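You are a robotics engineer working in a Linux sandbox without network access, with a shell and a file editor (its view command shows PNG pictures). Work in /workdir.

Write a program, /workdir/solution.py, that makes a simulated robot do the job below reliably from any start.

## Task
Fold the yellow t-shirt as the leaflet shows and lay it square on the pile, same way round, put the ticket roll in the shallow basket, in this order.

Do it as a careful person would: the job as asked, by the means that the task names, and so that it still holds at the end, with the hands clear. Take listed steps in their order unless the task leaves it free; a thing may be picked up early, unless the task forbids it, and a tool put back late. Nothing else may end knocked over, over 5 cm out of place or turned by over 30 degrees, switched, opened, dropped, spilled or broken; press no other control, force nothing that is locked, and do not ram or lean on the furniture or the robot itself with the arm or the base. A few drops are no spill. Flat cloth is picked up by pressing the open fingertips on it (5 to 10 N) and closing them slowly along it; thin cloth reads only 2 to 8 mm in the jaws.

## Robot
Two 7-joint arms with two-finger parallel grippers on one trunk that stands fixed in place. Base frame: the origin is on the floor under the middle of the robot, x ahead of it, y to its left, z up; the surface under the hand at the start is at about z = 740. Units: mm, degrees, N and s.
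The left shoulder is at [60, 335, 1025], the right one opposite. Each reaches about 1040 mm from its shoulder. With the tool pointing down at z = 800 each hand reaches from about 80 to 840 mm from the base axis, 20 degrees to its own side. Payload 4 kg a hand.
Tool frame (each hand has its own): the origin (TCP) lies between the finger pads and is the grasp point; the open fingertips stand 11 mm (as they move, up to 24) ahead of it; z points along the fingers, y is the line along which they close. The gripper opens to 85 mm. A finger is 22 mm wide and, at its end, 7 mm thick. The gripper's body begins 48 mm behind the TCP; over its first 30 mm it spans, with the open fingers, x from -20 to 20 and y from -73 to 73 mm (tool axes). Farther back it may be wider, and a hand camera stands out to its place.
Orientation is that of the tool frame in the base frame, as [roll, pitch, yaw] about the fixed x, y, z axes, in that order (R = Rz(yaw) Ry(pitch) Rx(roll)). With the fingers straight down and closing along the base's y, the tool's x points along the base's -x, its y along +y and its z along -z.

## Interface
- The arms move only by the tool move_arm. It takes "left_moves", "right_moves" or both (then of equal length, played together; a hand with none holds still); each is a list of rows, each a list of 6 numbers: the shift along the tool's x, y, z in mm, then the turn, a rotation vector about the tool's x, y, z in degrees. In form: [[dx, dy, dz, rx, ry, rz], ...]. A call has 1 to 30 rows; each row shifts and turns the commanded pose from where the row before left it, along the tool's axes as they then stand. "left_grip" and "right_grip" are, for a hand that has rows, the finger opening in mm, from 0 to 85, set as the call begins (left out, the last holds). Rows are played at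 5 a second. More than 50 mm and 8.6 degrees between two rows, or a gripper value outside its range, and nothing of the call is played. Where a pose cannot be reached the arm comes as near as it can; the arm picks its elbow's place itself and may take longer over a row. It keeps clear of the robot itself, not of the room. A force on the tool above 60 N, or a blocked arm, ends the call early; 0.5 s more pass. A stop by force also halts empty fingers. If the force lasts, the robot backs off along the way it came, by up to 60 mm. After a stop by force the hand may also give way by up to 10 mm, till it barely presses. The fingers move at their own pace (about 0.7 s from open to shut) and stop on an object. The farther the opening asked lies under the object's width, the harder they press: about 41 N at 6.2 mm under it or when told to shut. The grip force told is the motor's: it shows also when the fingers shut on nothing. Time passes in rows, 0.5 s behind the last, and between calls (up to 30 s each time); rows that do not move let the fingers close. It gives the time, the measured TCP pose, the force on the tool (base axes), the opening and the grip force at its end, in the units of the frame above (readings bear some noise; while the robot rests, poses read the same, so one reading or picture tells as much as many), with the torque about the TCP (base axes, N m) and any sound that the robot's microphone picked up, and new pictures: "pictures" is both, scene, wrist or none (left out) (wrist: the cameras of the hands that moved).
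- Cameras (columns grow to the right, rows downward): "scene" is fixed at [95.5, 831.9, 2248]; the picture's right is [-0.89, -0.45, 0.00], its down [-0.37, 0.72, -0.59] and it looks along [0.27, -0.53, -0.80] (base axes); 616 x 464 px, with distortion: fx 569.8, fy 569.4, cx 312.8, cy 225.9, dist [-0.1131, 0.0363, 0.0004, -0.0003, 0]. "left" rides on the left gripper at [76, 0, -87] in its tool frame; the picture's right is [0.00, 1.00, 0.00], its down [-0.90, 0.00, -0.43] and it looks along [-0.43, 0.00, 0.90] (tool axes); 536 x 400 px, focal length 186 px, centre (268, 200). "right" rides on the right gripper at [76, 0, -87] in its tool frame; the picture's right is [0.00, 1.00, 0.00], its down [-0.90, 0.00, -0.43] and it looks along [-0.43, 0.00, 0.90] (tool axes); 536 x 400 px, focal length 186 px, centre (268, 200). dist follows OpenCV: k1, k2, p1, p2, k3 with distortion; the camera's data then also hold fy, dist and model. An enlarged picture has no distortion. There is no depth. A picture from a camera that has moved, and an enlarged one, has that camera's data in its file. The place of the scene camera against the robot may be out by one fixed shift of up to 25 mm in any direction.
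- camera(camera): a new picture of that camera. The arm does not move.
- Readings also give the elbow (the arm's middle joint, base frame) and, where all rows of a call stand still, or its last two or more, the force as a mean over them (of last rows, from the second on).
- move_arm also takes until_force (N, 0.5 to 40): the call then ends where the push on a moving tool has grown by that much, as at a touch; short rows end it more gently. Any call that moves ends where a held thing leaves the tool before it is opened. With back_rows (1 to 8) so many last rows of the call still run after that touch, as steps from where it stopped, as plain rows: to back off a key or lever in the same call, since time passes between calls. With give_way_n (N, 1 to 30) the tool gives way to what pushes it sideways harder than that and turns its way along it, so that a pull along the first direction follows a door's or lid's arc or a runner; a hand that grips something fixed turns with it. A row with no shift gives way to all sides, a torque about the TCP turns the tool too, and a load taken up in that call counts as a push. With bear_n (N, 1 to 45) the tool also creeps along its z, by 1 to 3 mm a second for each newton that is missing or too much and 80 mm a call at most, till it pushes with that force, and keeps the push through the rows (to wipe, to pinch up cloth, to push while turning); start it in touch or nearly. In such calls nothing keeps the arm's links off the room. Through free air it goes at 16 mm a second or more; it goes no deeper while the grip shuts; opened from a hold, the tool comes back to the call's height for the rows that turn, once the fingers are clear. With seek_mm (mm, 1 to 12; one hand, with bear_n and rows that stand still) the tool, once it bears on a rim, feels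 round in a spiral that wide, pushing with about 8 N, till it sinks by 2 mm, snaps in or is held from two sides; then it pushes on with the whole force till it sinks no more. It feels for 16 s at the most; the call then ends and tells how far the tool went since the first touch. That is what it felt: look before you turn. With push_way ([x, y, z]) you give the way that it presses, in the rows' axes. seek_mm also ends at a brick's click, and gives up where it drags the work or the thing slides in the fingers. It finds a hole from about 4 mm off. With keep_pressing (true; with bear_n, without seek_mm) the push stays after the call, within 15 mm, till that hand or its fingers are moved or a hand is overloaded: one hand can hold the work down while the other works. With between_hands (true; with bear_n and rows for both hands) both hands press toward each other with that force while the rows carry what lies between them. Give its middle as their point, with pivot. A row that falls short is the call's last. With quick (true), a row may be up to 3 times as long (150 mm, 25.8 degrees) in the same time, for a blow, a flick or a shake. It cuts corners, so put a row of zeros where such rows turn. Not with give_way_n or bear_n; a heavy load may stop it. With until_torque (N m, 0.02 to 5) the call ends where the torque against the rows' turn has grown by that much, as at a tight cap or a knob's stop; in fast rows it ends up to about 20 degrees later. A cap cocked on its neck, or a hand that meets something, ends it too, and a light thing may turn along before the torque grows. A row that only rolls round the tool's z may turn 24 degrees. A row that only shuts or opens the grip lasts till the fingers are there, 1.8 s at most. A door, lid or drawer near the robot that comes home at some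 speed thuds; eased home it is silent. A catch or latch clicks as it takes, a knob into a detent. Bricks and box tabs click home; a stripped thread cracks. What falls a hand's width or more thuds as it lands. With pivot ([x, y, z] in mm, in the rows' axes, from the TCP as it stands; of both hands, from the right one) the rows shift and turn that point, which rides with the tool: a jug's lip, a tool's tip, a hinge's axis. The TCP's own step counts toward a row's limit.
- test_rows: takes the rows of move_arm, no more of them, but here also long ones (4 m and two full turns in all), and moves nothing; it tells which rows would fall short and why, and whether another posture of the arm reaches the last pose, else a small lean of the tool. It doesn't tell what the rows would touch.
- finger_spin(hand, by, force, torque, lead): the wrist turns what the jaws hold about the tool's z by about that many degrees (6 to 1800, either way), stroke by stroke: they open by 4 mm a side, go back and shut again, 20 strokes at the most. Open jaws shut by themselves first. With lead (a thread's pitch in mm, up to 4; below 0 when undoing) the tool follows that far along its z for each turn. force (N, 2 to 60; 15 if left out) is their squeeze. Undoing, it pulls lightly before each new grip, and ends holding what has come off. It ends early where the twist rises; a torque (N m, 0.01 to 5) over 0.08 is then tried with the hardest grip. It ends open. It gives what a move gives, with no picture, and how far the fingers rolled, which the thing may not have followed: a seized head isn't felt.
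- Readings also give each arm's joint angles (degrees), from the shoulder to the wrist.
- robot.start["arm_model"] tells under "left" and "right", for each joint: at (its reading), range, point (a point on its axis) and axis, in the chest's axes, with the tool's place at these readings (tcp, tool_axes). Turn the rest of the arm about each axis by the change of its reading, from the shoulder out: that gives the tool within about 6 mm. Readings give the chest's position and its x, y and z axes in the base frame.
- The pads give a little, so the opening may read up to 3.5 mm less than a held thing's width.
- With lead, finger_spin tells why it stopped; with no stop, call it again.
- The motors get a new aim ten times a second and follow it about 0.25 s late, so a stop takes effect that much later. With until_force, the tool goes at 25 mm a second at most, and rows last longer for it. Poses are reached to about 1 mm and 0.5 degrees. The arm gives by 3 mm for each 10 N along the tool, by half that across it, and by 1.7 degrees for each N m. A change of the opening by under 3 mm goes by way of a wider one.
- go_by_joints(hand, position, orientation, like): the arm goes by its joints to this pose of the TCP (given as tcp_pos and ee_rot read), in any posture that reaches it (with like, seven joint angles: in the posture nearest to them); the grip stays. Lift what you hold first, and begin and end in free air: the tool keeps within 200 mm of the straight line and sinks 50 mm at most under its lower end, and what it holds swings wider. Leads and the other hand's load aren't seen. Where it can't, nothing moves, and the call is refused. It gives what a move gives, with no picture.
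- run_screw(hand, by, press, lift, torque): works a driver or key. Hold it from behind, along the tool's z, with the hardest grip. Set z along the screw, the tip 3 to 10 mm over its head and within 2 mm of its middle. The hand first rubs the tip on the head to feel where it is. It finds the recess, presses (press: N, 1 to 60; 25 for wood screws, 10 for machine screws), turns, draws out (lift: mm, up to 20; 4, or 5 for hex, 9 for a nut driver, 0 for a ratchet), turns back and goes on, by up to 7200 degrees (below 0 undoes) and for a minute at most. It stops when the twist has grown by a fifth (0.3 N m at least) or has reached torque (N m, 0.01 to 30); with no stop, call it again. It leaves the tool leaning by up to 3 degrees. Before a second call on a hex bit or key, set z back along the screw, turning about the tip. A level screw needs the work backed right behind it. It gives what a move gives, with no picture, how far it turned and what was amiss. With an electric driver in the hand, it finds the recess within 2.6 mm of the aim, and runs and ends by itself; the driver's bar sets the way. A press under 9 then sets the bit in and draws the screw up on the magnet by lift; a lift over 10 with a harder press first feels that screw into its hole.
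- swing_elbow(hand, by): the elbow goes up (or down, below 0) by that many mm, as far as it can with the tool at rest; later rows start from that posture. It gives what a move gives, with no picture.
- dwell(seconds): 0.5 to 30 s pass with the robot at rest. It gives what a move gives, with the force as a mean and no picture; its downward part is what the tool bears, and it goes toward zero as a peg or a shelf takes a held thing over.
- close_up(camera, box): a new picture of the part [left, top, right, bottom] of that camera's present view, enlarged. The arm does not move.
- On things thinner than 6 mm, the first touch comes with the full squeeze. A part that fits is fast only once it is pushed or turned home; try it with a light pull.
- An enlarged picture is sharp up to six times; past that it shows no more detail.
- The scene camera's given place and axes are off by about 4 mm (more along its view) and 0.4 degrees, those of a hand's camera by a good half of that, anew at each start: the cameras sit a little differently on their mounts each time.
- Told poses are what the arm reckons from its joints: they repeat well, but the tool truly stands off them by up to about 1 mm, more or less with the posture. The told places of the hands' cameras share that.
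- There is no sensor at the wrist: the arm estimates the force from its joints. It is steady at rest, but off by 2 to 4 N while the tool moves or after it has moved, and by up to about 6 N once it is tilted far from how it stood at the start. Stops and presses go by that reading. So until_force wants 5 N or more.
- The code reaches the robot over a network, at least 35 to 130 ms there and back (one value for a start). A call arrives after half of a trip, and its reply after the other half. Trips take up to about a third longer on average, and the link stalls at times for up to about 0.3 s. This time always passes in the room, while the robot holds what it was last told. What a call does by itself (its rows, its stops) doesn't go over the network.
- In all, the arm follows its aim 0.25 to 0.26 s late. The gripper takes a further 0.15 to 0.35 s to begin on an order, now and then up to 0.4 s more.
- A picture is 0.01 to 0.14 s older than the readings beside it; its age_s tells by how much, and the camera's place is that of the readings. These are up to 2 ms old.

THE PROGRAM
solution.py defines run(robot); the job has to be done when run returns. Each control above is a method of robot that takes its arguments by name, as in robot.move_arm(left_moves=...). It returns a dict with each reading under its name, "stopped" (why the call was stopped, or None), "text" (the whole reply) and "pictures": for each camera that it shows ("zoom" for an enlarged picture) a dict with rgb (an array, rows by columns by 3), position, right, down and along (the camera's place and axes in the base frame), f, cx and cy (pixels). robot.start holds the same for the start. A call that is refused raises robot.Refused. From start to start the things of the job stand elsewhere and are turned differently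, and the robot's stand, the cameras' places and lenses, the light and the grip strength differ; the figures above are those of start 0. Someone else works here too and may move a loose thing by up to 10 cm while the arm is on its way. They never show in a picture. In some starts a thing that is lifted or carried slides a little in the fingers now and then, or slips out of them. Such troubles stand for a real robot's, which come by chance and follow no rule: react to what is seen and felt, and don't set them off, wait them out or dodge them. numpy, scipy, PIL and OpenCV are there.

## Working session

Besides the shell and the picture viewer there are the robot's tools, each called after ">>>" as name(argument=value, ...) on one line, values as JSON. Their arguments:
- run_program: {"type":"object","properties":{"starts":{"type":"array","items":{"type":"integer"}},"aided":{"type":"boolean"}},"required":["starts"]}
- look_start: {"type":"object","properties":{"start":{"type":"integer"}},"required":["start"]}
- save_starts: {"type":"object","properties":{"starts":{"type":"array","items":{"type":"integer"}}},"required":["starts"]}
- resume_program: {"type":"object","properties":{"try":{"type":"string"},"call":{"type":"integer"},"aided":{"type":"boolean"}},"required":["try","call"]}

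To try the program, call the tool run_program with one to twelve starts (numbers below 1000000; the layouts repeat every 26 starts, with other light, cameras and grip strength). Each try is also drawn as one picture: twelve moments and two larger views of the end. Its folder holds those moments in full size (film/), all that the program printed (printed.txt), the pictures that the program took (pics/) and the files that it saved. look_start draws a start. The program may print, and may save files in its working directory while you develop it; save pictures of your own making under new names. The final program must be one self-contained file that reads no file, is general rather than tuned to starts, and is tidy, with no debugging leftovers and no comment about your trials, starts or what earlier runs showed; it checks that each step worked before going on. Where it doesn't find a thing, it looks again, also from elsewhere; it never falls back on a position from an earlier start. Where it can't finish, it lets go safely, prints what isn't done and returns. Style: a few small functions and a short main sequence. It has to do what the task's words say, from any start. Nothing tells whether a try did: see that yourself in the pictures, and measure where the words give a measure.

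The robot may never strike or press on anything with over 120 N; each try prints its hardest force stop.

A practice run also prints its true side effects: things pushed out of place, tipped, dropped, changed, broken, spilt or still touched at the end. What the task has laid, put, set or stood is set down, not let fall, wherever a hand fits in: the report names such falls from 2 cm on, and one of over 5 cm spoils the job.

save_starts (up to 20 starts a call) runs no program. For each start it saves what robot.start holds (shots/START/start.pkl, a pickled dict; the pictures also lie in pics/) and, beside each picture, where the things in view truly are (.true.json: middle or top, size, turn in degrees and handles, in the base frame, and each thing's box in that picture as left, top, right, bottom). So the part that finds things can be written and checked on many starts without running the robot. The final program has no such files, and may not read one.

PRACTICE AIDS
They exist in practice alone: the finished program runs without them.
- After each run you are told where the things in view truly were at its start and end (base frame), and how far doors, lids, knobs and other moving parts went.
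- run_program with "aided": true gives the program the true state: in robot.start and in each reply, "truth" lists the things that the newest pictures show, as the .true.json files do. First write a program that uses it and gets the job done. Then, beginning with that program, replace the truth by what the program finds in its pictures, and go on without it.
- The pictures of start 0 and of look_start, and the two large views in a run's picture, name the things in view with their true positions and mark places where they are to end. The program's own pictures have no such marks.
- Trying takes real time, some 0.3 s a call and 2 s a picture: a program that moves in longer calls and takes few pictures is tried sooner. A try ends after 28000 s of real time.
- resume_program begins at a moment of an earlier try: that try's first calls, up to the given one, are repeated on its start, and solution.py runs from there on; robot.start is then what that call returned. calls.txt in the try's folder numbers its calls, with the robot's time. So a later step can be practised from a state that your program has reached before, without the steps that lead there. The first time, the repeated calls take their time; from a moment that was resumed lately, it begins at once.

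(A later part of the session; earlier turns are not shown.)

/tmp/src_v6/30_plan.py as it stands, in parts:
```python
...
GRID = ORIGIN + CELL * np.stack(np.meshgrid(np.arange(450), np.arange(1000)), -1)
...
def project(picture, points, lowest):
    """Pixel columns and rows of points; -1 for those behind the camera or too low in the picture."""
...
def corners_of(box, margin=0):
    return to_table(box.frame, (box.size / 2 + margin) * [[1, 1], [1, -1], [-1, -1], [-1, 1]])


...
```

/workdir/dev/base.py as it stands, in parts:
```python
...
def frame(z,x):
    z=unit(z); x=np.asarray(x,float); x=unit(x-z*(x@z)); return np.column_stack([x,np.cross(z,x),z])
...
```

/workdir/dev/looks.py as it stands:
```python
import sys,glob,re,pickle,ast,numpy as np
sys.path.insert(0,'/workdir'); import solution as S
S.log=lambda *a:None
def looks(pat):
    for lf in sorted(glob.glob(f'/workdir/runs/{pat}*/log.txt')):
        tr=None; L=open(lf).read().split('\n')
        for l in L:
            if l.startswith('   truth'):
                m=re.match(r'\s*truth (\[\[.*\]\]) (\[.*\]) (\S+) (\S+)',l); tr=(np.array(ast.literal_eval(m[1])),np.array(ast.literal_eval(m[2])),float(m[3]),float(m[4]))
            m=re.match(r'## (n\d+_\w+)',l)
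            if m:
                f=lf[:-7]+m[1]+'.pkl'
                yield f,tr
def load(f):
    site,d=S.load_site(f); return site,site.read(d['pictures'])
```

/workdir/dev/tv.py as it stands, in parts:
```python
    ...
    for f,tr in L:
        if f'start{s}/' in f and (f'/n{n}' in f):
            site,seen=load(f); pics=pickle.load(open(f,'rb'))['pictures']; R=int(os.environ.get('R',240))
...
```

>>> run_program(starts=[0,12,5,17,2,21], aided=true)

```text
start 0: the program ran to its end; ended at 231 s after 101 calls; force stops 0; side effects: prize tee is still touched; picture: runs/023_start0/film.png
truly, at the start (base frame, mm): yellow t-shirt middle [469.0, 145.0, 782.0], its own corners (two of the hem, then the upper outer ends) [[444.0, 116.0, 746.0], [467.0, 170.0, 745.0], [464.0, 233.0, 745.0], [504.0, 85.0, 745.0]], the middle of its top edge [469.0, 191.0, 796.0], 18% lying open; ticket roll middle [785.0, -459.0, 755.0], turned 9.0 degrees; folded yellow t-shirt middle [451.0, -505.0, 771.0], turned -74.0 degrees; shallow basket middle [460.0, 148.0, 770.0], turned -102.0 degrees; folded yellow t-shirt middle [460.0, -493.0, 750.0], turned -76.0 degrees; raffle lollipop carton middle [780.0, 225.0, 890.0], turned -92.0 degrees; mint chew carton middle [780.0, -747.0, 890.0], turned -93.0 degrees
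truly, at the end (base frame, mm): yellow t-shirt middle [422.0, -175.0, 747.0], its own corners (two of the hem, then the upper outer ends) [[622.0, -91.0, 742.0], [605.0, -266.0, 748.0], [289.0, -244.0, 761.0], [305.0, -114.0, 764.0]], the middle of its top edge [264.0, -185.0, 699.0], 49% lying open; ticket roll middle [785.0, -459.0, 755.0], turned 9.0 degrees; shirt basket top [460.0, 148.0, 744.0], turned -102.0 degrees; leaflet middle [753.0, -125.0, 873.0], turned -99.0 degrees; folded yellow t-shirt middle [460.0, -493.0, 750.0], turned -76.0 degrees; folded yellow t-shirt middle [451.0, -505.0, 771.0], turned -74.0 degrees; shallow basket middle [460.0, 148.0, 770.0], turned -102.0 degrees; raffle lollipop carton middle [780.0, 225.0, 790.0], turned -88.0 degrees; raffle lollipop carton middle [780.0, 225.0, 890.0], turned -92.0 degrees; raffle sign middle [889.0, -557.0, 803.0], turned -90.0 degrees; raffle lollipop carton middle [900.0, 225.0, 790.0], turned -88.0 degrees; raffle lollipop carton middle [900.0, 225.0, 890.0], turned -92.0 degrees

start 12: the program ran to its end; ended at 181 s after 78 calls; force stops 0; side effects: prize tee is still touched; picture: runs/023_start12/film.png
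truly, at the start (base frame, mm): yellow t-shirt middle [635.0, 157.0, 782.0], its own corners (two of the hem, then the upper outer ends) [[640.0, 118.0, 746.0], [615.0, 172.0, 745.0], [567.0, 212.0, 745.0], [704.0, 141.0, 745.0]], the middle of its top edge [602.0, 188.0, 796.0], 18% lying open; ticket roll middle [779.0, -462.0, 755.0], turned 144.0 degrees; shallow basket middle [627.0, 152.0, 770.0], turned -55.0 degrees
truly, at the end (base frame, mm): yellow t-shirt middle [665.0, -146.0, 752.0], its own corners (two of the hem, then the upper outer ends) [[759.0, -386.0, 748.0], [559.0, -230.0, 742.0], [729.0, 68.0, 751.0], [526.0, -142.0, 749.0]], the middle of its top edge [736.0, 3.0, 754.0], 35% lying open; ticket roll middle [779.0, -462.0, 755.0], turned 144.0 degrees; shirt basket top [627.0, 152.0, 744.0], turned -55.0 degrees; leaflet middle [949.0, -220.0, 873.0], turned -90.0 degrees; raffle sign middle [989.0, -557.0, 803.0], turned -90.0 degrees; folded yellow t-shirt middle [585.0, -627.0, 750.0], turned -76.0 degrees; folded yellow t-shirt middle [575.0, -638.0, 771.0], turned -73.0 degrees; mint chew carton middle [880.0, -747.0, 790.0], turned -89.0 degrees; mint chew carton middle [880.0, -747.0, 890.0], turned -93.0 degrees

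start 5: the program ran to its end; ended at 137 s after 68 calls; force stops 0; side effects: prize tee is still touched; picture: runs/023_start5/film.png
truly, at the start (base frame, mm): yellow t-shirt middle [531.0, 88.0, 782.0], its own corners (two of the hem, then the upper outer ends) [[498.0, 68.0, 746.0], [537.0, 112.0, 745.0], [554.0, 172.0, 745.0], [545.0, 19.0, 745.0]], the middle of its top edge [546.0, 131.0, 796.0], 18% lying open; ticket roll middle [743.0, -547.0, 755.0], turned 85.0 degrees; shallow basket middle [523.0, 93.0, 770.0], turned -121.0 degrees; raffle lollipop carton middle [830.0, 175.0, 890.0], turned -92.0 degrees; raffle lollipop carton middle [830.0, 175.0, 790.0], turned -88.0 degrees; raffle lollipop carton middle [950.0, 175.0, 890.0], turned -92.0 degrees
truly, at the end (base frame, mm): yellow t-shirt middle [578.0, -231.0, 747.0], its own corners (two of the hem, then the upper outer ends) [[724.0, -64.0, 742.0], [475.0, -202.0, 748.0], [702.0, -428.0, 747.0], [409.0, -103.0, 750.0]], the middle of its top edge [480.0, -352.0, 746.0], 56% lying open; ticket roll middle [743.0, -547.0, 755.0], turned 85.0 degrees; shirt basket top [523.0, 93.0, 744.0], turned -121.0 degrees; folded yellow t-shirt middle [547.0, -548.0, 750.0], turned -63.0 degrees; folded yellow t-shirt middle [541.0, -553.0, 771.0], turned -60.0 degrees; raffle sign middle [939.0, -607.0, 803.0], turned -90.0 degrees; leaflet middle [905.0, -173.0, 873.0], turned -91.0 degrees; mint chew carton middle [830.0, -797.0, 790.0], turned -89.0 degrees; mint chew carton middle [830.0, -797.0, 890.0], turned -93.0 degrees; shallow basket middle [523.0, 93.0, 770.0], turned -121.0 degrees

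start 17: the program ran to its end; ended at 238 s after 116 calls; force stops 0; side effects: prize tee is still touched; picture: runs/023_start17/film.png
truly, at the start (base frame, mm): yellow t-shirt middle [473.0, 387.0, 782.0], its own corners (two of the hem, then the upper outer ends) [[445.0, 360.0, 746.0], [473.0, 412.0, 745.0], [476.0, 475.0, 745.0], [503.0, 323.0, 745.0]], the middle of its top edge [477.0, 432.0, 796.0], 17% lying open; ticket roll middle [617.0, -170.0, 755.0], turned 45.0 degrees; shallow basket middle [464.0, 391.0, 770.0], turned -108.0 degrees; raffle lollipop carton middle [780.0, 425.0, 890.0], turned -92.0 degrees; raffle lollipop carton middle [780.0, 425.0, 790.0], turned -88.0 degrees
truly, at the end (base frame, mm): yellow t-shirt middle [438.0, -393.0, 796.0], its own corners (two of the hem, then the upper outer ends) [[485.0, -294.0, 752.0], [460.0, -482.0, 783.0], [485.0, -510.0, 781.0], [502.0, -328.0, 783.0]], the middle of its top edge [562.0, -399.0, 778.0], 32% lying open; ticket roll middle [617.0, -170.0, 755.0], turned 45.0 degrees; shirt basket top [464.0, 391.0, 744.0], turned -108.0 degrees; folded yellow t-shirt middle [442.0, -399.0, 771.0], turned -84.0 degrees; folded yellow t-shirt middle [454.0, -391.0, 750.0], turned -87.0 degrees; shallow basket middle [464.0, 391.0, 770.0], turned -108.0 degrees; mint chew carton middle [780.0, -547.0, 790.0], turned -89.0 degrees; mint chew carton middle [780.0, -547.0, 890.0], turned -93.0 degrees; raffle lollipop carton middle [780.0, 425.0, 890.0], turned -92.0 degrees

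start 2: the program ran to its end; ended at 145 s after 66 calls; force stops 0; side effects: prize tee is still touched; picture: runs/023_start2/film.png
truly, at the start (base frame, mm): yellow t-shirt middle [461.0, 231.0, 782.0], its own corners (two of the hem, then the upper outer ends) [[459.0, 192.0, 746.0], [443.0, 249.0, 745.0], [402.0, 297.0, 745.0], [526.0, 206.0, 745.0]], the middle of its top edge [433.0, 267.0, 796.0], 18% lying open; ticket roll middle [636.0, -509.0, 755.0], turned -88.0 degrees; shallow basket middle [452.0, 228.0, 770.0], turned -64.0 degrees; raffle lollipop carton middle [780.0, 275.0, 890.0], turned -92.0 degrees
truly, at the end (base frame, mm): yellow t-shirt middle [584.0, -139.0, 760.0], its own corners (two of the hem, then the upper outer ends) [[615.0, -7.0, 752.0], [485.0, -228.0, 742.0], [660.0, -347.0, 746.0], [661.0, -16.0, 744.0]], the middle of its top edge [514.0, -168.0, 741.0], 26% lying open; ticket roll middle [636.0, -509.0, 755.0], turned -88.0 degrees; shirt basket top [452.0, 228.0, 744.0], turned -64.0 degrees; leaflet middle [824.0, -129.0, 873.0], turned -87.0 degrees; raffle sign middle [889.0, -507.0, 803.0], turned -90.0 degrees; folded yellow t-shirt middle [456.0, -549.0, 750.0], turned -88.0 degrees; folded yellow t-shirt middle [444.0, -557.0, 771.0], turned -85.0 degrees; mint chew carton middle [780.0, -697.0, 790.0], turned -89.0 degrees; mint chew carton middle [780.0, -697.0, 890.0], turned -93.0 degrees; mint chew carton middle [900.0, -697.0, 890.0], turned -93.0 degrees

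start 21: the program ran to its end; ended at 167 s after 74 calls; force stops 0; side effects: none; picture: runs/023_start21/film.png
truly, at the start (base frame, mm): yellow t-shirt middle [463.0, 470.0, 782.0], its own corners (two of the hem, then the upper outer ends) [[463.0, 431.0, 746.0], [445.0, 487.0, 745.0], [402.0, 533.0, 745.0], [529.0, 446.0, 745.0]], the middle of its top edge [434.0, 504.0, 796.0], 18% lying open; ticket roll middle [634.0, -263.0, 755.0], turned 66.0 degrees; shallow basket middle [454.0, 466.0, 770.0], turned -62.0 degrees; raffle lollipop carton middle [780.0, 525.0, 890.0], turned -92.0 degrees; raffle lollipop carton middle [780.0, 525.0, 790.0], turned -88.0 degrees; raffle lollipop carton middle [900.0, 525.0, 890.0], turned -92.0 degrees; leaflet middle [768.0, 114.0, 873.0], turned -88.0 degrees
truly, at the end (base frame, mm): yellow t-shirt middle [445.0, -1.0, 744.0], its own corners (two of the hem, then the upper outer ends) [[658.0, 151.0, 744.0], [660.0, -136.0, 747.0], [328.0, -127.0, 757.0], [326.0, 216.0, 749.0]], the middle of its top edge [264.0, -29.0, 719.0], 84% lying open; ticket roll middle [634.0, -263.0, 755.0], turned 66.0 degrees; shirt basket top [454.0, 466.0, 744.0], turned -62.0 degrees; folded yellow t-shirt middle [441.0, -305.0, 771.0], turned -84.0 degrees; folded yellow t-shirt middle [452.0, -297.0, 750.0], turned -86.0 degrees; leaflet middle [768.0, 114.0, 873.0], turned -88.0 degrees
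```

```bash
cd /workdir; ./sm 023 150; R=280 python3 dev/tv.py 8 240 023 0:0 0:1 12:0 5:0 17:0 17:1 2:0 21:0
```

```text
== start0
n050_spread up hem: 3@-90,fit: 326,[200,-189,1.3]
n062_spread hem: 1@-7,fit: 284,[189,-186,-3.8]
open 300 0.0 namespaceframe=[189,-186,-3.8],width=284,even=0.9
n075_spread hem: 1@-0,fit: 286,[197,-186,-0.1]
open 0.0 164 namespaceframe=[197,-186,-0.1],width=286,even=0.9
n084_side fit: 3.0,[197,-188,1.4]
n093_box box: [452,-177,-1.2],[363,181],bulge: 13,dent: 14
== start12
n054_spread hem: 4@-85,fit: 320,[327,-252,8.5]
60 lay_by_hem>draw_over_edge>hold_up stopped in row 5 left hand: the held thing left the tool; the commanded pose is now the measured one
!! MISHAP the cloth slipped or the hands were stopped
== start17
n051_spread up hem: 3@88,fit: 325,[214,85.5,-6.8]
n063_spread hem: 0@-1,fit: 290,[265,31.4,1.4]
open 1660 400 namespaceframe=[265,31.4,1.4],width=290,even=0.9
n073_side fit: 0.3,[265,28.4,2.8]
n083_box box: [513,32.,2.4],[397,185],bulge: 10,dent: 14
slid [10.6 0.5] pull 27.3
n101_box box: [421,15.8,-4.2],[207,198],bulge: 12,dent: 17
n114_pile pile: [443,-398,184],[215,179],overhang: 30,printed: 1608,None,at: [-13.5,-14.4],ext: [-118,-98.2,89.4,105,-111,-95.3,94.3,121]
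== start2
n052_spread hem: None,fit: 102,[203,-115,16.5]
open 57268 636 namespaceframe=[203,-115,16.5],width=102,even=0.3
!! MISHAP the shirt does not lie flat
== start21
n071_spread hem: None,fit: 284,[234,-1.6,0.7]
open 0.0 0.0 namespaceframe=[234,-1.6,0.7],width=284,even=0.8
!! MISHAP the shirt does not lie flat
== start5
n053_spread up hem: None,fit: 322,[266,-237,0.6]
!! MISHAP the shirt does not lie flatTraceback (most recent call last):
  File "/workdir/dev/tv.py", line 11, in <module>
    site,seen=load(f); pics=pickle.load(open(f,'rb'))['pictures']; R=int(os.environ.get('R',240))
              ~~~~^^^
  File "/workdir/dev/looks.py", line 15, in load
    site,d=S.load_site(f); return site,site.read(d['pictures'])
                                       ~~~~~~~~~^^^^^^^^^^^^^^^
  File "/workdir/solution.py", line 613, in read
    raise NotOnTable("the shirt does not lie free on the table")
solution.NotOnTable: the shirt does not lie free on the table
```

View /workdir/pics/m.png

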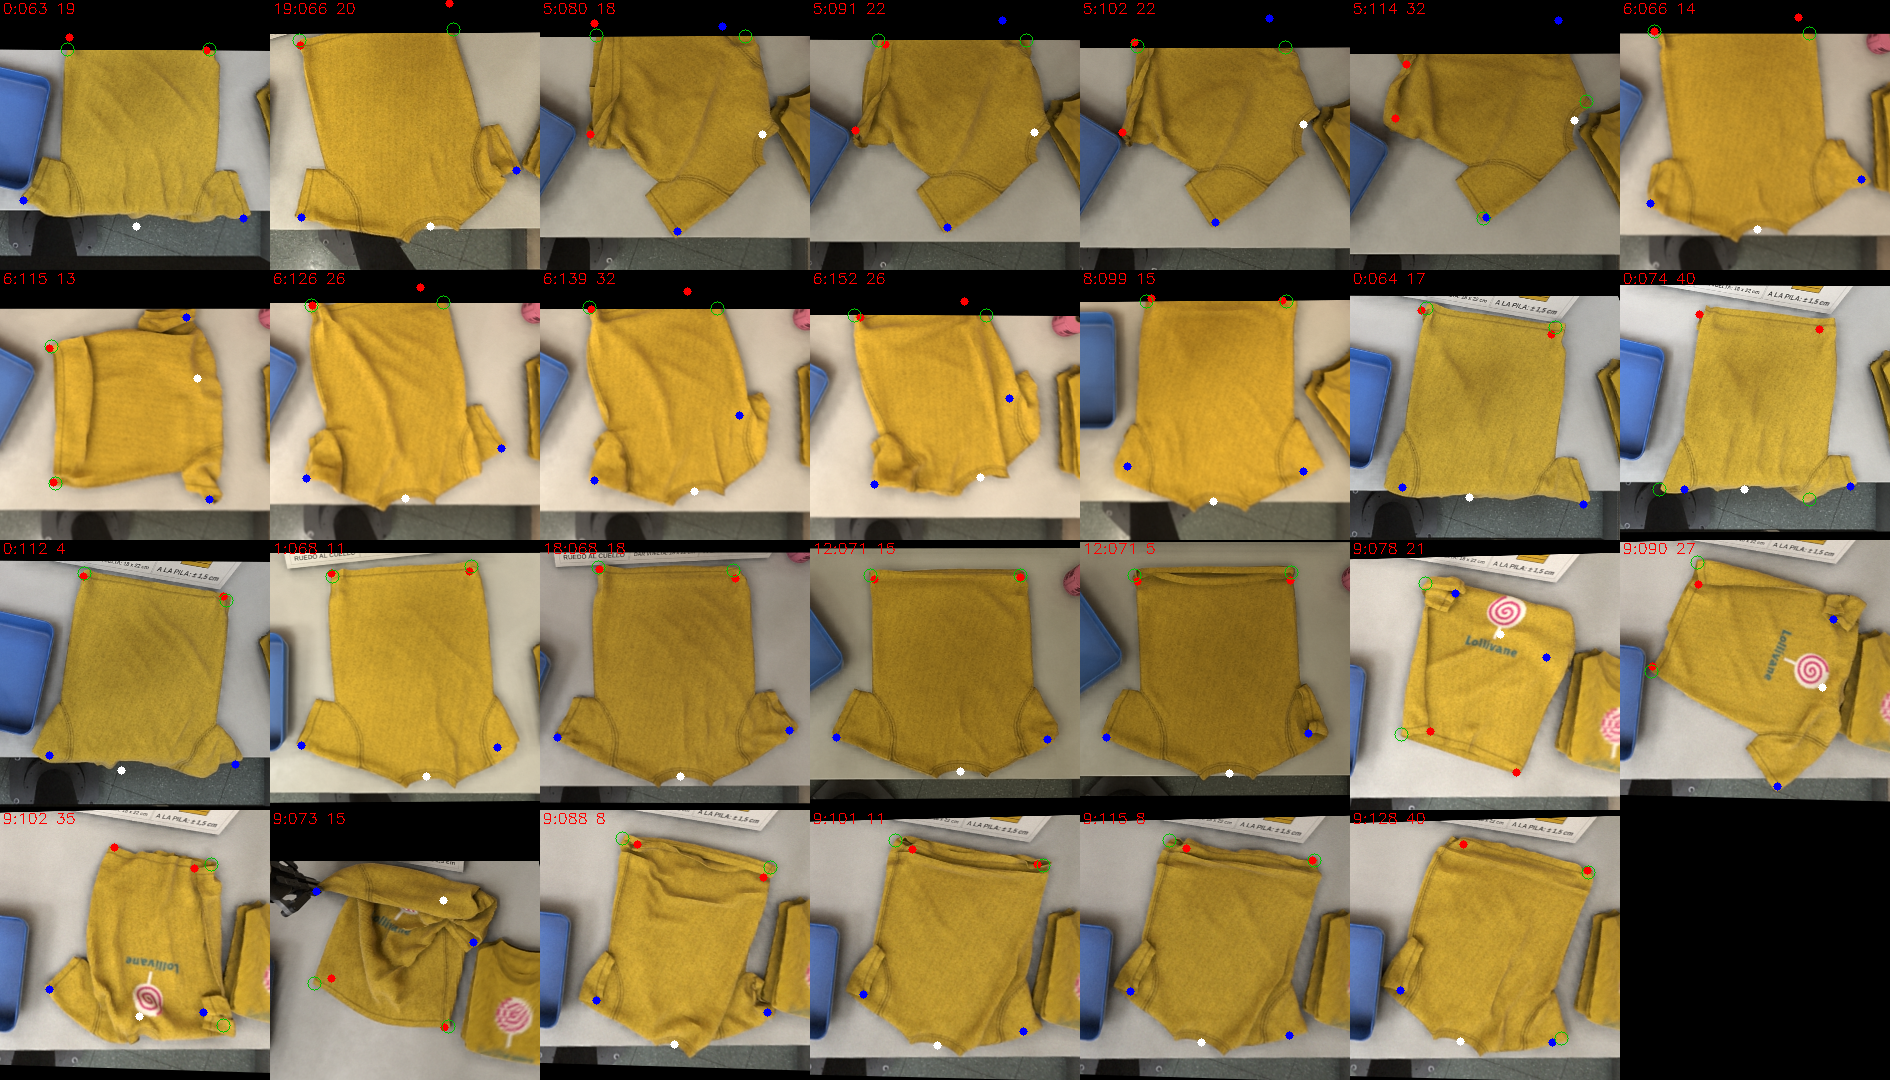

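```bash
cd /workdir && sed -i "s/if f'start{s}\/' in f and/if 'pile' not in f and f'start{s}\/' in f and/" dev/tv.py; R=280 python3 dev/tv.py 7 270 023 0:0 12:0 5:0 17:0 17:1 2:0 21:0
```

```text
(no output)
```

View /workdir/pics/m.png

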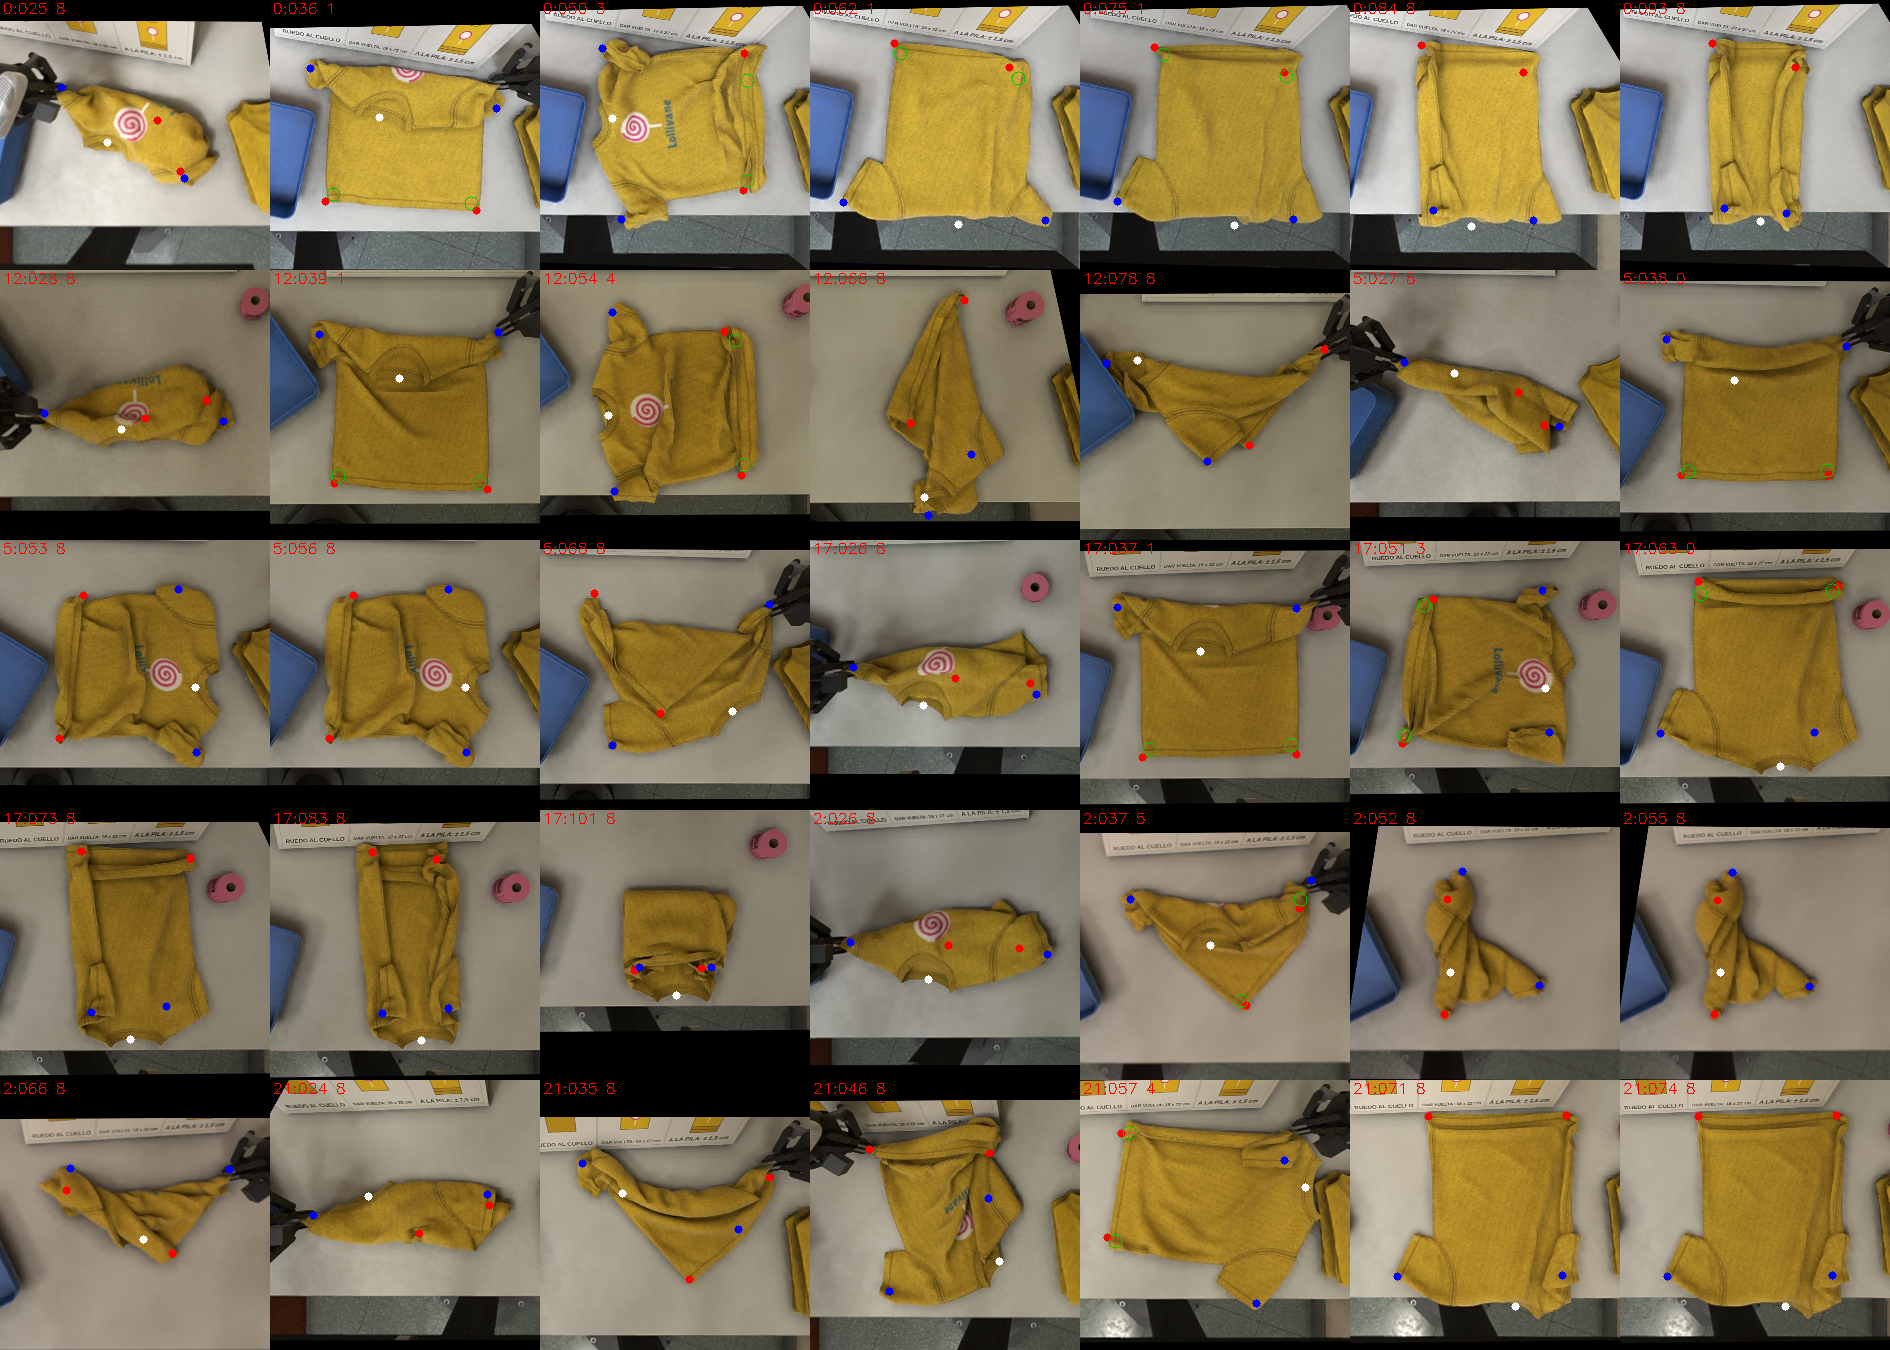

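```bash
cd /workdir && ./lg 023_start17 19 37 150; ./lg 023_start12 55 66 170 | grep -v truth; R=250 python3 dev/tv.py 6 270 019 0:028 1:031 12:033 15:031 18:030 5:031; cp pics/m.png /tmp/a.png;  R=250 python3 dev/tv.py 6 270 020 0:029 12:030 15:031 21:028 5:031 9:030; python3 -c "
import cv2,numpy as np
cv2.imwrite('pics/m.png',np.vstack([cv2.imread('/tmp/a.png'),cv2.imread('pics/m.png')]))"
```

```text
19 [56|30.7] pinch>press l[476 471 771][-90 0 0] F[3 0 4] w45.6 
20 [66|31.6] pinch>press l[477 471 771][-90 0 0] F[2 1 6] w45.6 
21 [97|33.8] pinch>grip l[477 471 773][-90 0 0] F[1 2 9] w6.0 
 truth [[446,360,746],[474,412,745],[477,477,744],[503,323,745]] [485,440,788] 0.17 862.0
22 [113|34.8] take_from_basket l[476 471 849][-90 0 0] F[1 1 0] w6.0 
 truth [[446,360,746],[469,419,746],[476,477,820],[503,324,745]] [483,434,855] 0.17 865.0
23 [293|42.3] trail>carry l[449 -138 1150][-90 12 -19] F[2 1 0] w5.6 
 truth [[425,-176,742],[428,-113,879],[456,-141,1121],[407,-141,765]] [406,-97,1011] 0.1 1162.0
24 [373|45.5] trail>carry l[453 201 778][-90 0 -9] F[2 1 0] w5.6 
 truth [[420,-164,742],[430,-8,742],[453,203,748],[398,-177,741]] [375,58,742] 0.33 797.0
25 [432|48.3] look>stand r[464 -130 1149][0 3 0] F[0 -1 0] w85.2 
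 truth [[420,-164,742],[430,-8,742],[454,202,748],[398,-177,741]] [375,58,742] 0.33 797.0
## n026_bare area 46424.0 {'hem': None}
27 [502|52.1] pinch>press r[414 -184 784][77 0 0] F[0 -1 1] w36.4 
28 [556|54.1] pinch>press r[417 -183 766][77 1 0] F[1 -3 10] w36.0 
 truth [[422,-162,741],[430,-8,742],[454,202,748],[405,-176,741]] [371,57,742] 0.33 797.0
29 [625|56.3] pinch>grip r[418 -183 768][77 1 0] F[0 -1 12] w4.8 
 truth [[415,-156,742],[430,-8,742],[454,202,748],[416,-178,741]] [365,53,742] 0.33 796.0
30 [664|57.7] hold_up>carry l[457 205 894][-90 0 -9] F[1 1 -2] w5.6 r[418 -178 893][77 0 9] F[0 -1 1] w4.8 
 truth [[398,-123,742],[435,24,742],[457,207,863],[419,-167,862]] [386,57,814] 0.26 906.0
31 [731|60.8] sweep>carry l[450 233 1193][-90 0 -9] F[1 2 -1] w5.6 r[450 -150 1193][130 0 9] F[1 0 0] w4.8 
 truth [[449,-79,880],[449,205,909],[450,235,1163],[447,-143,1161]] [391,78,1114] 0.22 1206.0
32 [793|63.8] draw_over_edge>hold_up l[449 273 1193][-90 0 -9] F[2 -1 0] w5.6 r[449 -190 1194][130 0 9] F[-1 3 0] w4.8 stopped in row 11 (right hand):
 truth [[443,-119,895],[441,169,888],[449,275,1163],[446,-183,1162]] [415,66,1133] 0.15 1197.0
## span 455.5803063224399 {'right': (53.12696758776258)}
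33 [922|70.5] sweep>carry l[647 224 770][-90 0 -9] F[2 1 0] w5.6 r[645 -138 805][130 0 9] F[0 0 1] w4.8 GUARD 36
 truth [[339,-132,743],[333,188,747],[647,227,741],[641,-131,773]] [553,68,746] 0.69 803.0
34 [966|72.9] release>grip l[647 224 771][-90 0 -9] F[2 1 0] w36.4 
 truth [[339,-132,743],[333,188,747],[644,226,741],[641,-131,773]] [553,68,746] 0.7 803.0
35 [991|74.1] bare_the_hem>release l[632 228 870][-90 0 -9] F[0 0 -2] w36.4 
 truth [[339,-132,743],[333,188,747],[645,239,741],[641,-131,773]] [553,68,746] 0.71 803.0
36 [1043|77.4] look>stand l[464 213 1149][0 3 0] F[2 2 -2] w85.2 
## n037_bare area 108932.0 {'hem': '1@-177'}
55 [1534|120.7] pinch>press l[691 -321 780][-42 33 -30] F[-1 1 -1] w35.6 r[452 -352 783][30 0 0] F[-1 -1 2] w36.4 
56 [1558|121.7] pinch>press l[692 -322 767][-42 33 -30] F[0 -1 8] w36.0 r[451 -351 765][30 0 0] F[-2 -1 12] w37.2 
57 [1682|127.5] pinch>grip l[692 -323 768][-42 34 -30] F[1 -1 8] w6.4 r[453 -350 767][30 0 0] F[-2 0 14] w6.4 
58 [1722|129.3] hold_up>carry l[686 -291 888][-42 24 -30] F[-2 0 2] w5.6 r[448 -324 893][30 0 9] F[0 -2 0] w5.2 
59 [1800|133] sweep>carry l[545 -55 1193][50 9 -18] F[0 0 1] w5.6 r[548 -318 1192][130 3 9] F[0 1 1] w4.8 
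60 [1843|134.8] draw_over_edge>hold_up l[545 -36 1193][50 9 -16] F[-2 2 1] w0.0 r[547 -338 1192][130 3 9] F[0 -2 0] w4.8 stopped in row 5 (left hand): the held thing left
## span 292.0527570021586 {'left': (92.08578488061404),'right': (100.27700402648283)}
61 [1968|140.9] sweep>carry l[787 -42 767][50 18 -15] F[0 -1 0] w0.0 r[792 -331 770][130 6 9] F[0 -1 4] w4.8 
!! MISHAP the cloth slipped or the hands were stopped
62 [1996|142.4] release>grip l[787 -42 775][50 18 -15] F[-1 0 1] w36.0 r[792 -331 773][130 6 9] F[-1 -2 1] w35.6 
63 [2016|144.5] lower>release l[764 -34 870][50 18 -15] F[0 -3 2] w36.0 r[775 -336 872][130 6 9] F[-1 -4 1] w35.6 
64 [2022|149.5] look>stand l[459 -18 1148][0 15 0] F[1 0 0] w84.8 r[459 -357 1148][0 15 0] F[-1 -1 2] w84.8 
## n066_bare area 57408.0 {'hem': None}
```

View /workdir/pics/m.png

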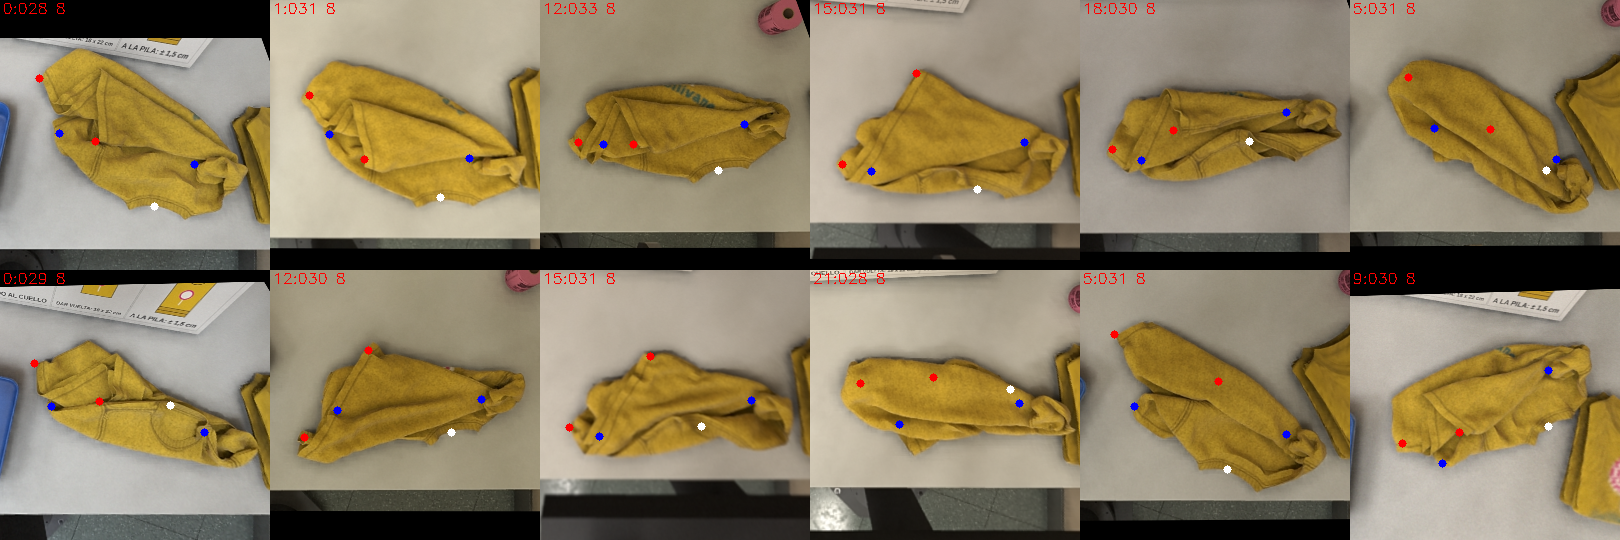

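```bash
cd /workdir && for d in runs/019_* runs/020_* runs/021_* runs/023_*; do echo -n "${d#runs/} "; grep -m1 -A1 'pinch>grip' $d/log.txt | sed 's/.*pinch>grip//; s/ F\[.*\] w/ w/; s/   truth//; s/, /,/g; s/  */ /g' | tr '\n' ' ' | cut -c1-112; echo; done | grep .; ./lg 020_start12 22 29 140; diff /tmp/src_v4/30_plan.py src/30_plan.py
```

```text
019_start0  l[463 224 773][-85 0 0] w6.5   [[444,116,746],[468,170,745],[461,236,751],[505,85,745]] [476.0,197.0,789.0] 0.1
019_start1  l[471 462 772][-73 0 0] w7.8   [[477,349,746],[489,407,745],[468,471,746],[543,331,745]] [489.0,436.0,789.0] 0.
019_start12  l[572 210 773][-38 0 0] w4.8   [[640,118,746],[616,172,745],[568,215,744],[705,142,745]] [601.0,195.0,787.0] 0.
019_start15  l[409 820 772][-88 0 0] w6.1   [[381,704,746],[408,757,745],[411,824,745],[440,669,745]] [416.0,784.0,789.0] 0.
019_start18  l[504 276 773][86 0 0] w7.1   [[467,165,746],[499,215,745],[504,280,746],[522,124,745]] [511.0,242.0,791.0] 0.1
019_start5  l[549 168 772][77 0 0] w6.8   [[498,68,746],[537,112,745],[551,174,747],[546,19,745]] [554.0,138.0,790.0] 0.18 
020_start0  l[464 224 773][-85 0 0] w6.8   [[445,116,746],[468,170,745],[462,233,751],[506,84,745]] [477.0,198.0,787.0] 0.1
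020_start12  l[572 212 773][-38 0 0] w6.4   [[640,119,746],[616,173,745],[569,216,744],[705,142,745]] [601.0,196.0,786.0] 0.
020_start15  l[409 820 773][-88 0 0] w6.1   [[381,704,746],[408,757,745],[409,824,745],[440,669,745]] [416.0,784.0,788.0] 0.
020_start21  l[402 527 773][-44 0 0] w8.4   [[464,431,746],[446,488,745],[398,532,748],[530,447,745]] [431.0,517.0,789.0] 0.
020_start5  l[548 169 772][77 0 0] w7.2   [[498,67,746],[537,111,745],[549,173,748],[546,18,745]] [554.0,138.0,790.0] 0.17 
020_start9  l[453 188 772][-78 0 0] w7.6   [[447,74,746],[465,130,745],[450,195,746],[511,49,745]] [469.0,160.0,789.0] 0.17
021_start0  l[464 223 773][-85 0 0] w7.6   [[445,115,746],[468,170,745],[462,234,752],[506,84,745]] [476.0,198.0,788.0] 0.1
021_start12  l[572 211 773][-38 0 0] w4.8   [[640,118,746],[616,172,745],[569,215,744],[704,142,745]] [600.0,195.0,787.0] 0.
021_start15  l[409 821 772][-88 0 0] w4.8   [[381,704,746],[408,757,745],[411,829,744],[440,669,745]] [418.0,784.0,789.0] 0.
021_start21  l[402 526 772][-45 0 0] w7.3   [[464,432,746],[446,488,745],[398,530,750],[530,447,745]] [431.0,516.0,788.0] 0.
021_start5  l[548 169 772][77 0 0] w7.2   [[498,68,746],[538,112,745],[549,174,748],[546,18,745]] [554.0,138.0,789.0] 0.17 
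021_start9  l[453 188 773][-79 0 0] w7.1   [[447,74,746],[464,130,745],[451,194,746],[510,49,745]] [467.0,159.0,789.0] 0.17
023_start0  l[463 225 773][-85 0 0] w6.5   [[445,116,746],[468,170,745],[461,234,752],[505,84,745]] [476.0,198.0,787.0] 0.1
023_start12  l[571 210 773][-38 0 0] w5.2   [[640,119,746],[616,173,745],[569,214,745],[704,142,745]] [600.0,194.0,787.0] 0.
023_start17  l[477 471 773][-90 0 0] w6.0   [[446,360,746],[474,412,745],[477,477,744],[503,323,745]] [485.0,440.0,788.0] 0.
023_start2  l[401 294 772][-47 0 0] w6.8   [[460,193,746],[444,249,745],[399,296,750],[527,206,745]] [432.0,277.0,789.0] 0.
023_start21  l[402 526 772][-45 0 0] w7.3   [[463,431,746],[445,487,745],[397,531,748],[530,447,745]] [430.0,515.0,788.0] 0.
023_start5  l[548 168 772][77 0 0] w7.2   [[498,68,746],[538,112,745],[550,174,749],[546,18,745]] [554.0,138.0,790.0] 0.18 
22 [388|46.1] trail>carry l[553 -231 923][-85 9 -15] F[0 -1 2] w5.6 
 truth [[505,-16,742],[595,-108,782],[557,-233,892],[536,-78,741]] [471,-263,782] 0.24 932.0
23 [441|47.9] trail>carry l[562 -386 777][-85 21 -27] F[0 -1 3] w5.6 
 truth [[484,-59,742],[645,-178,756],[572,-394,749],[534,-121,741]] [495,-334,742] 0.34 793.0
24 [481|49.4] release>grip l[562 -386 781][-85 21 -27] F[1 1 1] w45.6 
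 truth [[484,-59,742],[645,-179,756],[559,-387,759],[534,-121,741]] [493,-333,742] 0.34 792.0
25 [506|50.8] trail>release l[538 -382 876][-85 21 -27] F[1 -1 2] w45.6 
 truth [[484,-59,742],[645,-179,756],[555,-387,765],[534,-121,741]] [493,-333,742] 0.34 795.0
26 [518|54.2] locate>stand l[564 156 1055][0 0 0] F[1 -1 0] w85.2 
## site [629.5 154.9 -55.1] [571.6 -638. 197.5] [217.8 180.2] [776. -456. -90.] 388.0 [834.4 -218. -1.6] spread [376. -188. 0.]
28 [527|57.9] look>stand l[460 -18 1148][0 12 0] F[1 -1 0] w85.2 r[461 -356 1148][0 12 0] F[1 -2 2] w85.2 
## n030_spread area 48088.0 {'hem': ((33.318),([233.7,-119.5,-25.4]))}
```

```bash
cd /workdir && ./lg 023_start17 83 114 150 | cut -c1-150; ls runs/023_start17/film runs/023_start17/*.png | tr '\n' ' '
```

```text
84 [2494|179.7] pinch>press l[693 122 787][93 0 -6] F[3 2 0] w36.4 r[690 -36 789][-102 3 15] F[0 -2 -1] w36.0 
 truth [[702,104,744],[682,-31,755],[377,-56,755],[367,81,766]] [310,1,742] 0.51 783.0
85 [2525|181.5] pinch>press l[692 122 770][93 0 -6] F[2 2 1] w36.4 r[690 -37 769][-102 3 15] F[0 0 3] w36.4 GUARD 6
 truth [[703,102,744],[681,-30,743],[377,-56,755],[367,81,766]] [310,1,742] 0.52 782.0
86 [2538|182.3] pinch>press l[692 122 770][93 0 -6] F[2 3 0] w36.4 r[690 -37 769][-102 3 15] F[0 0 3] w36.4 GUARD 2
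87 [2550|183.1] pinch>press l[692 122 770][93 0 -6] F[2 3 0] w36.4 r[690 -37 769][-102 3 15] F[0 0 3] w36.0 GUARD 3
88 [2563|183.9] pinch>press l[692 122 770][93 0 -6] F[2 3 0] w36.4 r[690 -37 769][-102 3 15] F[0 0 4] w36.0 GUARD 3
89 [2576|184.8] pinch>press l[692 122 770][93 0 -6] F[2 3 0] w36.4 r[690 -37 769][-102 3 15] F[0 0 3] w36.0 GUARD 3
90 [2589|185.6] pinch>press l[692 122 770][93 0 -6] F[2 3 0] w36.4 r[690 -37 769][-102 3 15] F[0 0 3] w36.0 GUARD 3
91 [2635|188.2] pinch>grip l[692 123 770][93 0 -6] F[3 2 1] w2.4 r[690 -36 769][-103 3 15] F[-1 0 4] w2.8 
 truth [[703,107,756],[691,-25,742],[382,-59,755],[372,83,766]] [315,2,742] 0.52 781.0
92 [2671|190.2] fold_hem>carry l[707 124 806][93 0 -9] F[2 2 0] w2.4 r[706 -33 806][-103 0 9] F[-2 1 -1] w2.8 
 truth [[719,105,793],[704,-24,777],[399,-65,755],[391,79,766]] [333,-2,742] 0.51 800.0
93 [2751|194] swing>carry l[450 112 872][93 30 -9] F[1 2 0] w2.4 r[455 -44 872][-102 30 9] F[-2 0 -1] w2.8 
 truth [[467,93,868],[469,-36,844],[398,-65,754],[390,79,766]] [333,-2,742] 0.31 868.0
 truth [[467,93,867],[468,-35,843],[398,-65,754],[390,79,766]] [333,-2,742] 0.31 868.0
 truth [[467,93,867],[469,-36,843],[398,-65,754],[390,79,766]] [333,-2,742] 0.31 868.0
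## slid [10.6 0.5] pull 27.343878206859245
96 [2821|196.5] swing>carry l[365 105 792][93 21 0] F[0 3 1] w2.4 r[370 -46 792][-103 27 6] F[-1 0 -1] w2.8 
 truth [[381,87,782],[381,-41,762],[371,-68,749],[372,81,758]] [313,4,742] 0.29 789.0
97 [2866|198] release>grip l[365 105 798][93 21 0] F[0 1 2] w36.4 r[370 -46 799][-102 27 6] F[0 1 -1] w36.4 
 truth [[377,87,784],[366,-45,769],[371,-67,751],[371,81,759]] [312,4,742] 0.3 790.0
98 [2885|199.3] fold_hem>release l[332 104 896][93 21 0] F[1 0 0] w36.4 r[334 -51 896][-102 27 6] F[-2 -1 -1] w36.9 
 truth [[364,91,780],[369,-46,770],[371,-67,751],[371,81,759]] [312,4,742] 0.3 793.0
99 [2893|203.1] look>stand l[466 214 1148][0 3 0] F[0 2 0] w84.8 r[463 -130 1149][0 3 0] F[-1 0 0] w85.2 
## n101_box area 41200.0 {'box': (([421.1,15.8,-4.2]),([207.9,198.3])),'bulge': 12,'dent': 17}
102 [2899|206.5] locate>stand r[379 -400 1055][0 0 0] F[0 -1 0] w85.2 
104 [2911|210.8] pinch>press l[522 110 790][-94 -2 -27] F[3 3 0] w36.0 r[511 -80 790][-94 0 0] F[0 -2 0] w36.4 
 truth [[364,92,780],[369,-46,771],[371,-67,751],[371,81,759]] [312,4,742] 0.3 793.0
105 [2932|211.8] pinch>press l[522 110 772][-94 -2 -27] F[4 2 6] w36.4 r[511 -80 770][-94 0 0] F[-1 -3 5] w36.9 
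 truth [[365,95,779],[371,-47,771],[371,-67,751],[371,81,759]] [312,4,742] 0.3 792.0
106 [2952|212.6] pinch>press l[522 109 771][-94 -2 -27] F[3 3 8] w36.9 r[511 -80 770][-94 0 0] F[-1 -4 5] w36.9 
 truth [[365,95,779],[371,-47,772],[371,-67,752],[371,82,759]] [312,4,742] 0.31 792.0
107 [2969|213.4] pinch>press l[522 109 771][-94 -2 -27] F[3 3 9] w36.9 r[511 -80 770][-94 0 0] F[-1 -4 8] w36.9 
 truth [[365,95,779],[372,-47,772],[371,-68,752],[371,82,759]] [313,4,742] 0.31 792.0
108 [2999|215.1] pinch>grip l[522 110 772][-94 -2 -27] F[3 3 11] w7.2 r[512 -79 771][-94 0 0] F[-1 -2 10] w5.2 
 truth [[375,96,779],[385,-49,774],[385,-73,752],[382,81,760]] [324,1,742] 0.29 792.0
109 [3196|222.5] lay_on_pile>carry l[465 -296 916][-85 15 -27] F[2 1 -1] w5.2 r[476 -484 922][-86 15 0] F[-1 -1 0] w4.8 
 truth [[494,-296,743],[485,-482,784],[522,-503,772],[518,-334,783]] [576,-416,742] 0.2 916.0
110 [3250|224.5] lay_on_pile>carry l[347 -304 814][-85 15 -27] F[3 3 4] w5.6 r[357 -493 820][-86 12 3] F[0 0 1] w4.8 
 truth [[485,-293,753],[461,-482,784],[483,-511,784],[502,-328,783]] [560,-401,781] 0.31 822.0
111 [3273|226] release>grip l[346 -304 816][-85 15 -27] F[3 2 1] w36.4 r[357 -494 823][-86 12 3] F[-1 -1 -1] w36.0 
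 truth [[485,-294,752],[460,-482,783],[485,-510,781],[502,-328,783]] [562,-399,778] 0.32 825.0
112 [3284|227.3] lay_on_pile>release l[315 -291 911][-85 15 -27] F[2 0 0] w36.4 r[328 -495 922][-86 12 3] F[0 -1 -1] w36.0 
113 [3288|231.4] lies_on_pile>stand l[436 215 1112][0 0 1] F[1 2 -2] w85.2 r[378 -400 1054][0 0 0] F[-1 -1 -1] w85.2 
## n114_pile area 43340.0 {'pile': (([443.2,-398.1,184.4]),([215. ,179.2])),'overhang': 30,'printed': (1608,None),'at': ([-13.5,-14.4]),'ext': ([-118.
runs/023_start17/film.png runs/023_start17/n026_bare.png runs/023_start17/n037_bare.png runs/023_start17/n051_spread.png runs/023_start17/n063_spread.png runs/023_start17/n073_side.png runs/023_start17/n083_box.png runs/023_start17/n101_box.png runs/023_start17/n114_pile.png  runs/023_start17/film: 00_0s.png 01_22s.png 02_35s.png 03_54s.png 04_77s.png 05_96s.png 06_109s.png 07_131s.png 08_155s.png 09_183s.png 10_207s.png 11_238s.png 
```

```bash
cd /workdir && cat > dev/rv.py <<'E'
"""rv.py cols W R run_start:call ...: plan views round the cloth, any note"""
import sys; sys.path.insert(0,'/workdir/dev')
from looks import *
import cv2,os
os.chdir('/tmp'); cols,W,R=map(int,sys.argv[1:4]); ims=[]
for key in sys.argv[4:]:
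    r,n=key.split(':')
    for f,tr in looks(r.replace('_','_start').replace('.','/')):
        if n in os.path.basename(f):
            d=pickle.load(open(f,'rb')); p=d['pictures'][int(os.environ.get('V',-1))]; z=744; k=W/(2*R)
            if 'pile' in f: c=d['site']['pile'].frame[:2]; z=796
            else:
                pts=S.GRID[load(f)[1].cloth]; c=(pts.min(0)+pts.max(0))/2
            a,b=np.meshgrid(R-np.arange(W)/k,R-np.arange(W)/k,indexing='ij'); P=np.dstack([a+c[0],b+c[1],np.full(a.shape,z)])
            u,v=S.project(p,P,9); im=cv2.remap(np.ascontiguousarray(p['rgb'][...,::-1]),u,v,2); im=np.clip(im*(200/np.percentile(im[...,2],90)),0,255).astype('u1')
            q=lambda p:(int((R-(p[1]-c[1]))*k),int((R-(p[0]-c[0]))*k))
            if tr is not None:
                for i,p in enumerate([*tr[0],tr[1]]): cv2.circle(im,q(p),3,[(0,0,255),(0,0,255),(255,0,0),(255,0,0),(255,255,255)][i],-1)
            if 'pile' in f: cv2.polylines(im,[np.array([q(p) for p in S.corners_of(d['site']['pile'])])],True,(0,0,255),1)
            cv2.putText(im,f.split('start')[1].replace('/n',':')[:-4],(2,13),0,.5,(0,0,255),1); ims.append(im)
while len(ims)%cols: ims.append(ims[0]*0)
cv2.imwrite('/workdir/pics/m.png',np.vstack([np.hstack(ims[i:i+cols]) for i in range(0,len(ims),cols)]))
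E
python3 dev/rv.py 5 360 230 023_17:side 023_17:box 023_17:pile 023_0:box 019_1:box 019_1:pile 020_12:box 020_12:pile 021_12:pile
```

```text
(no output)
```

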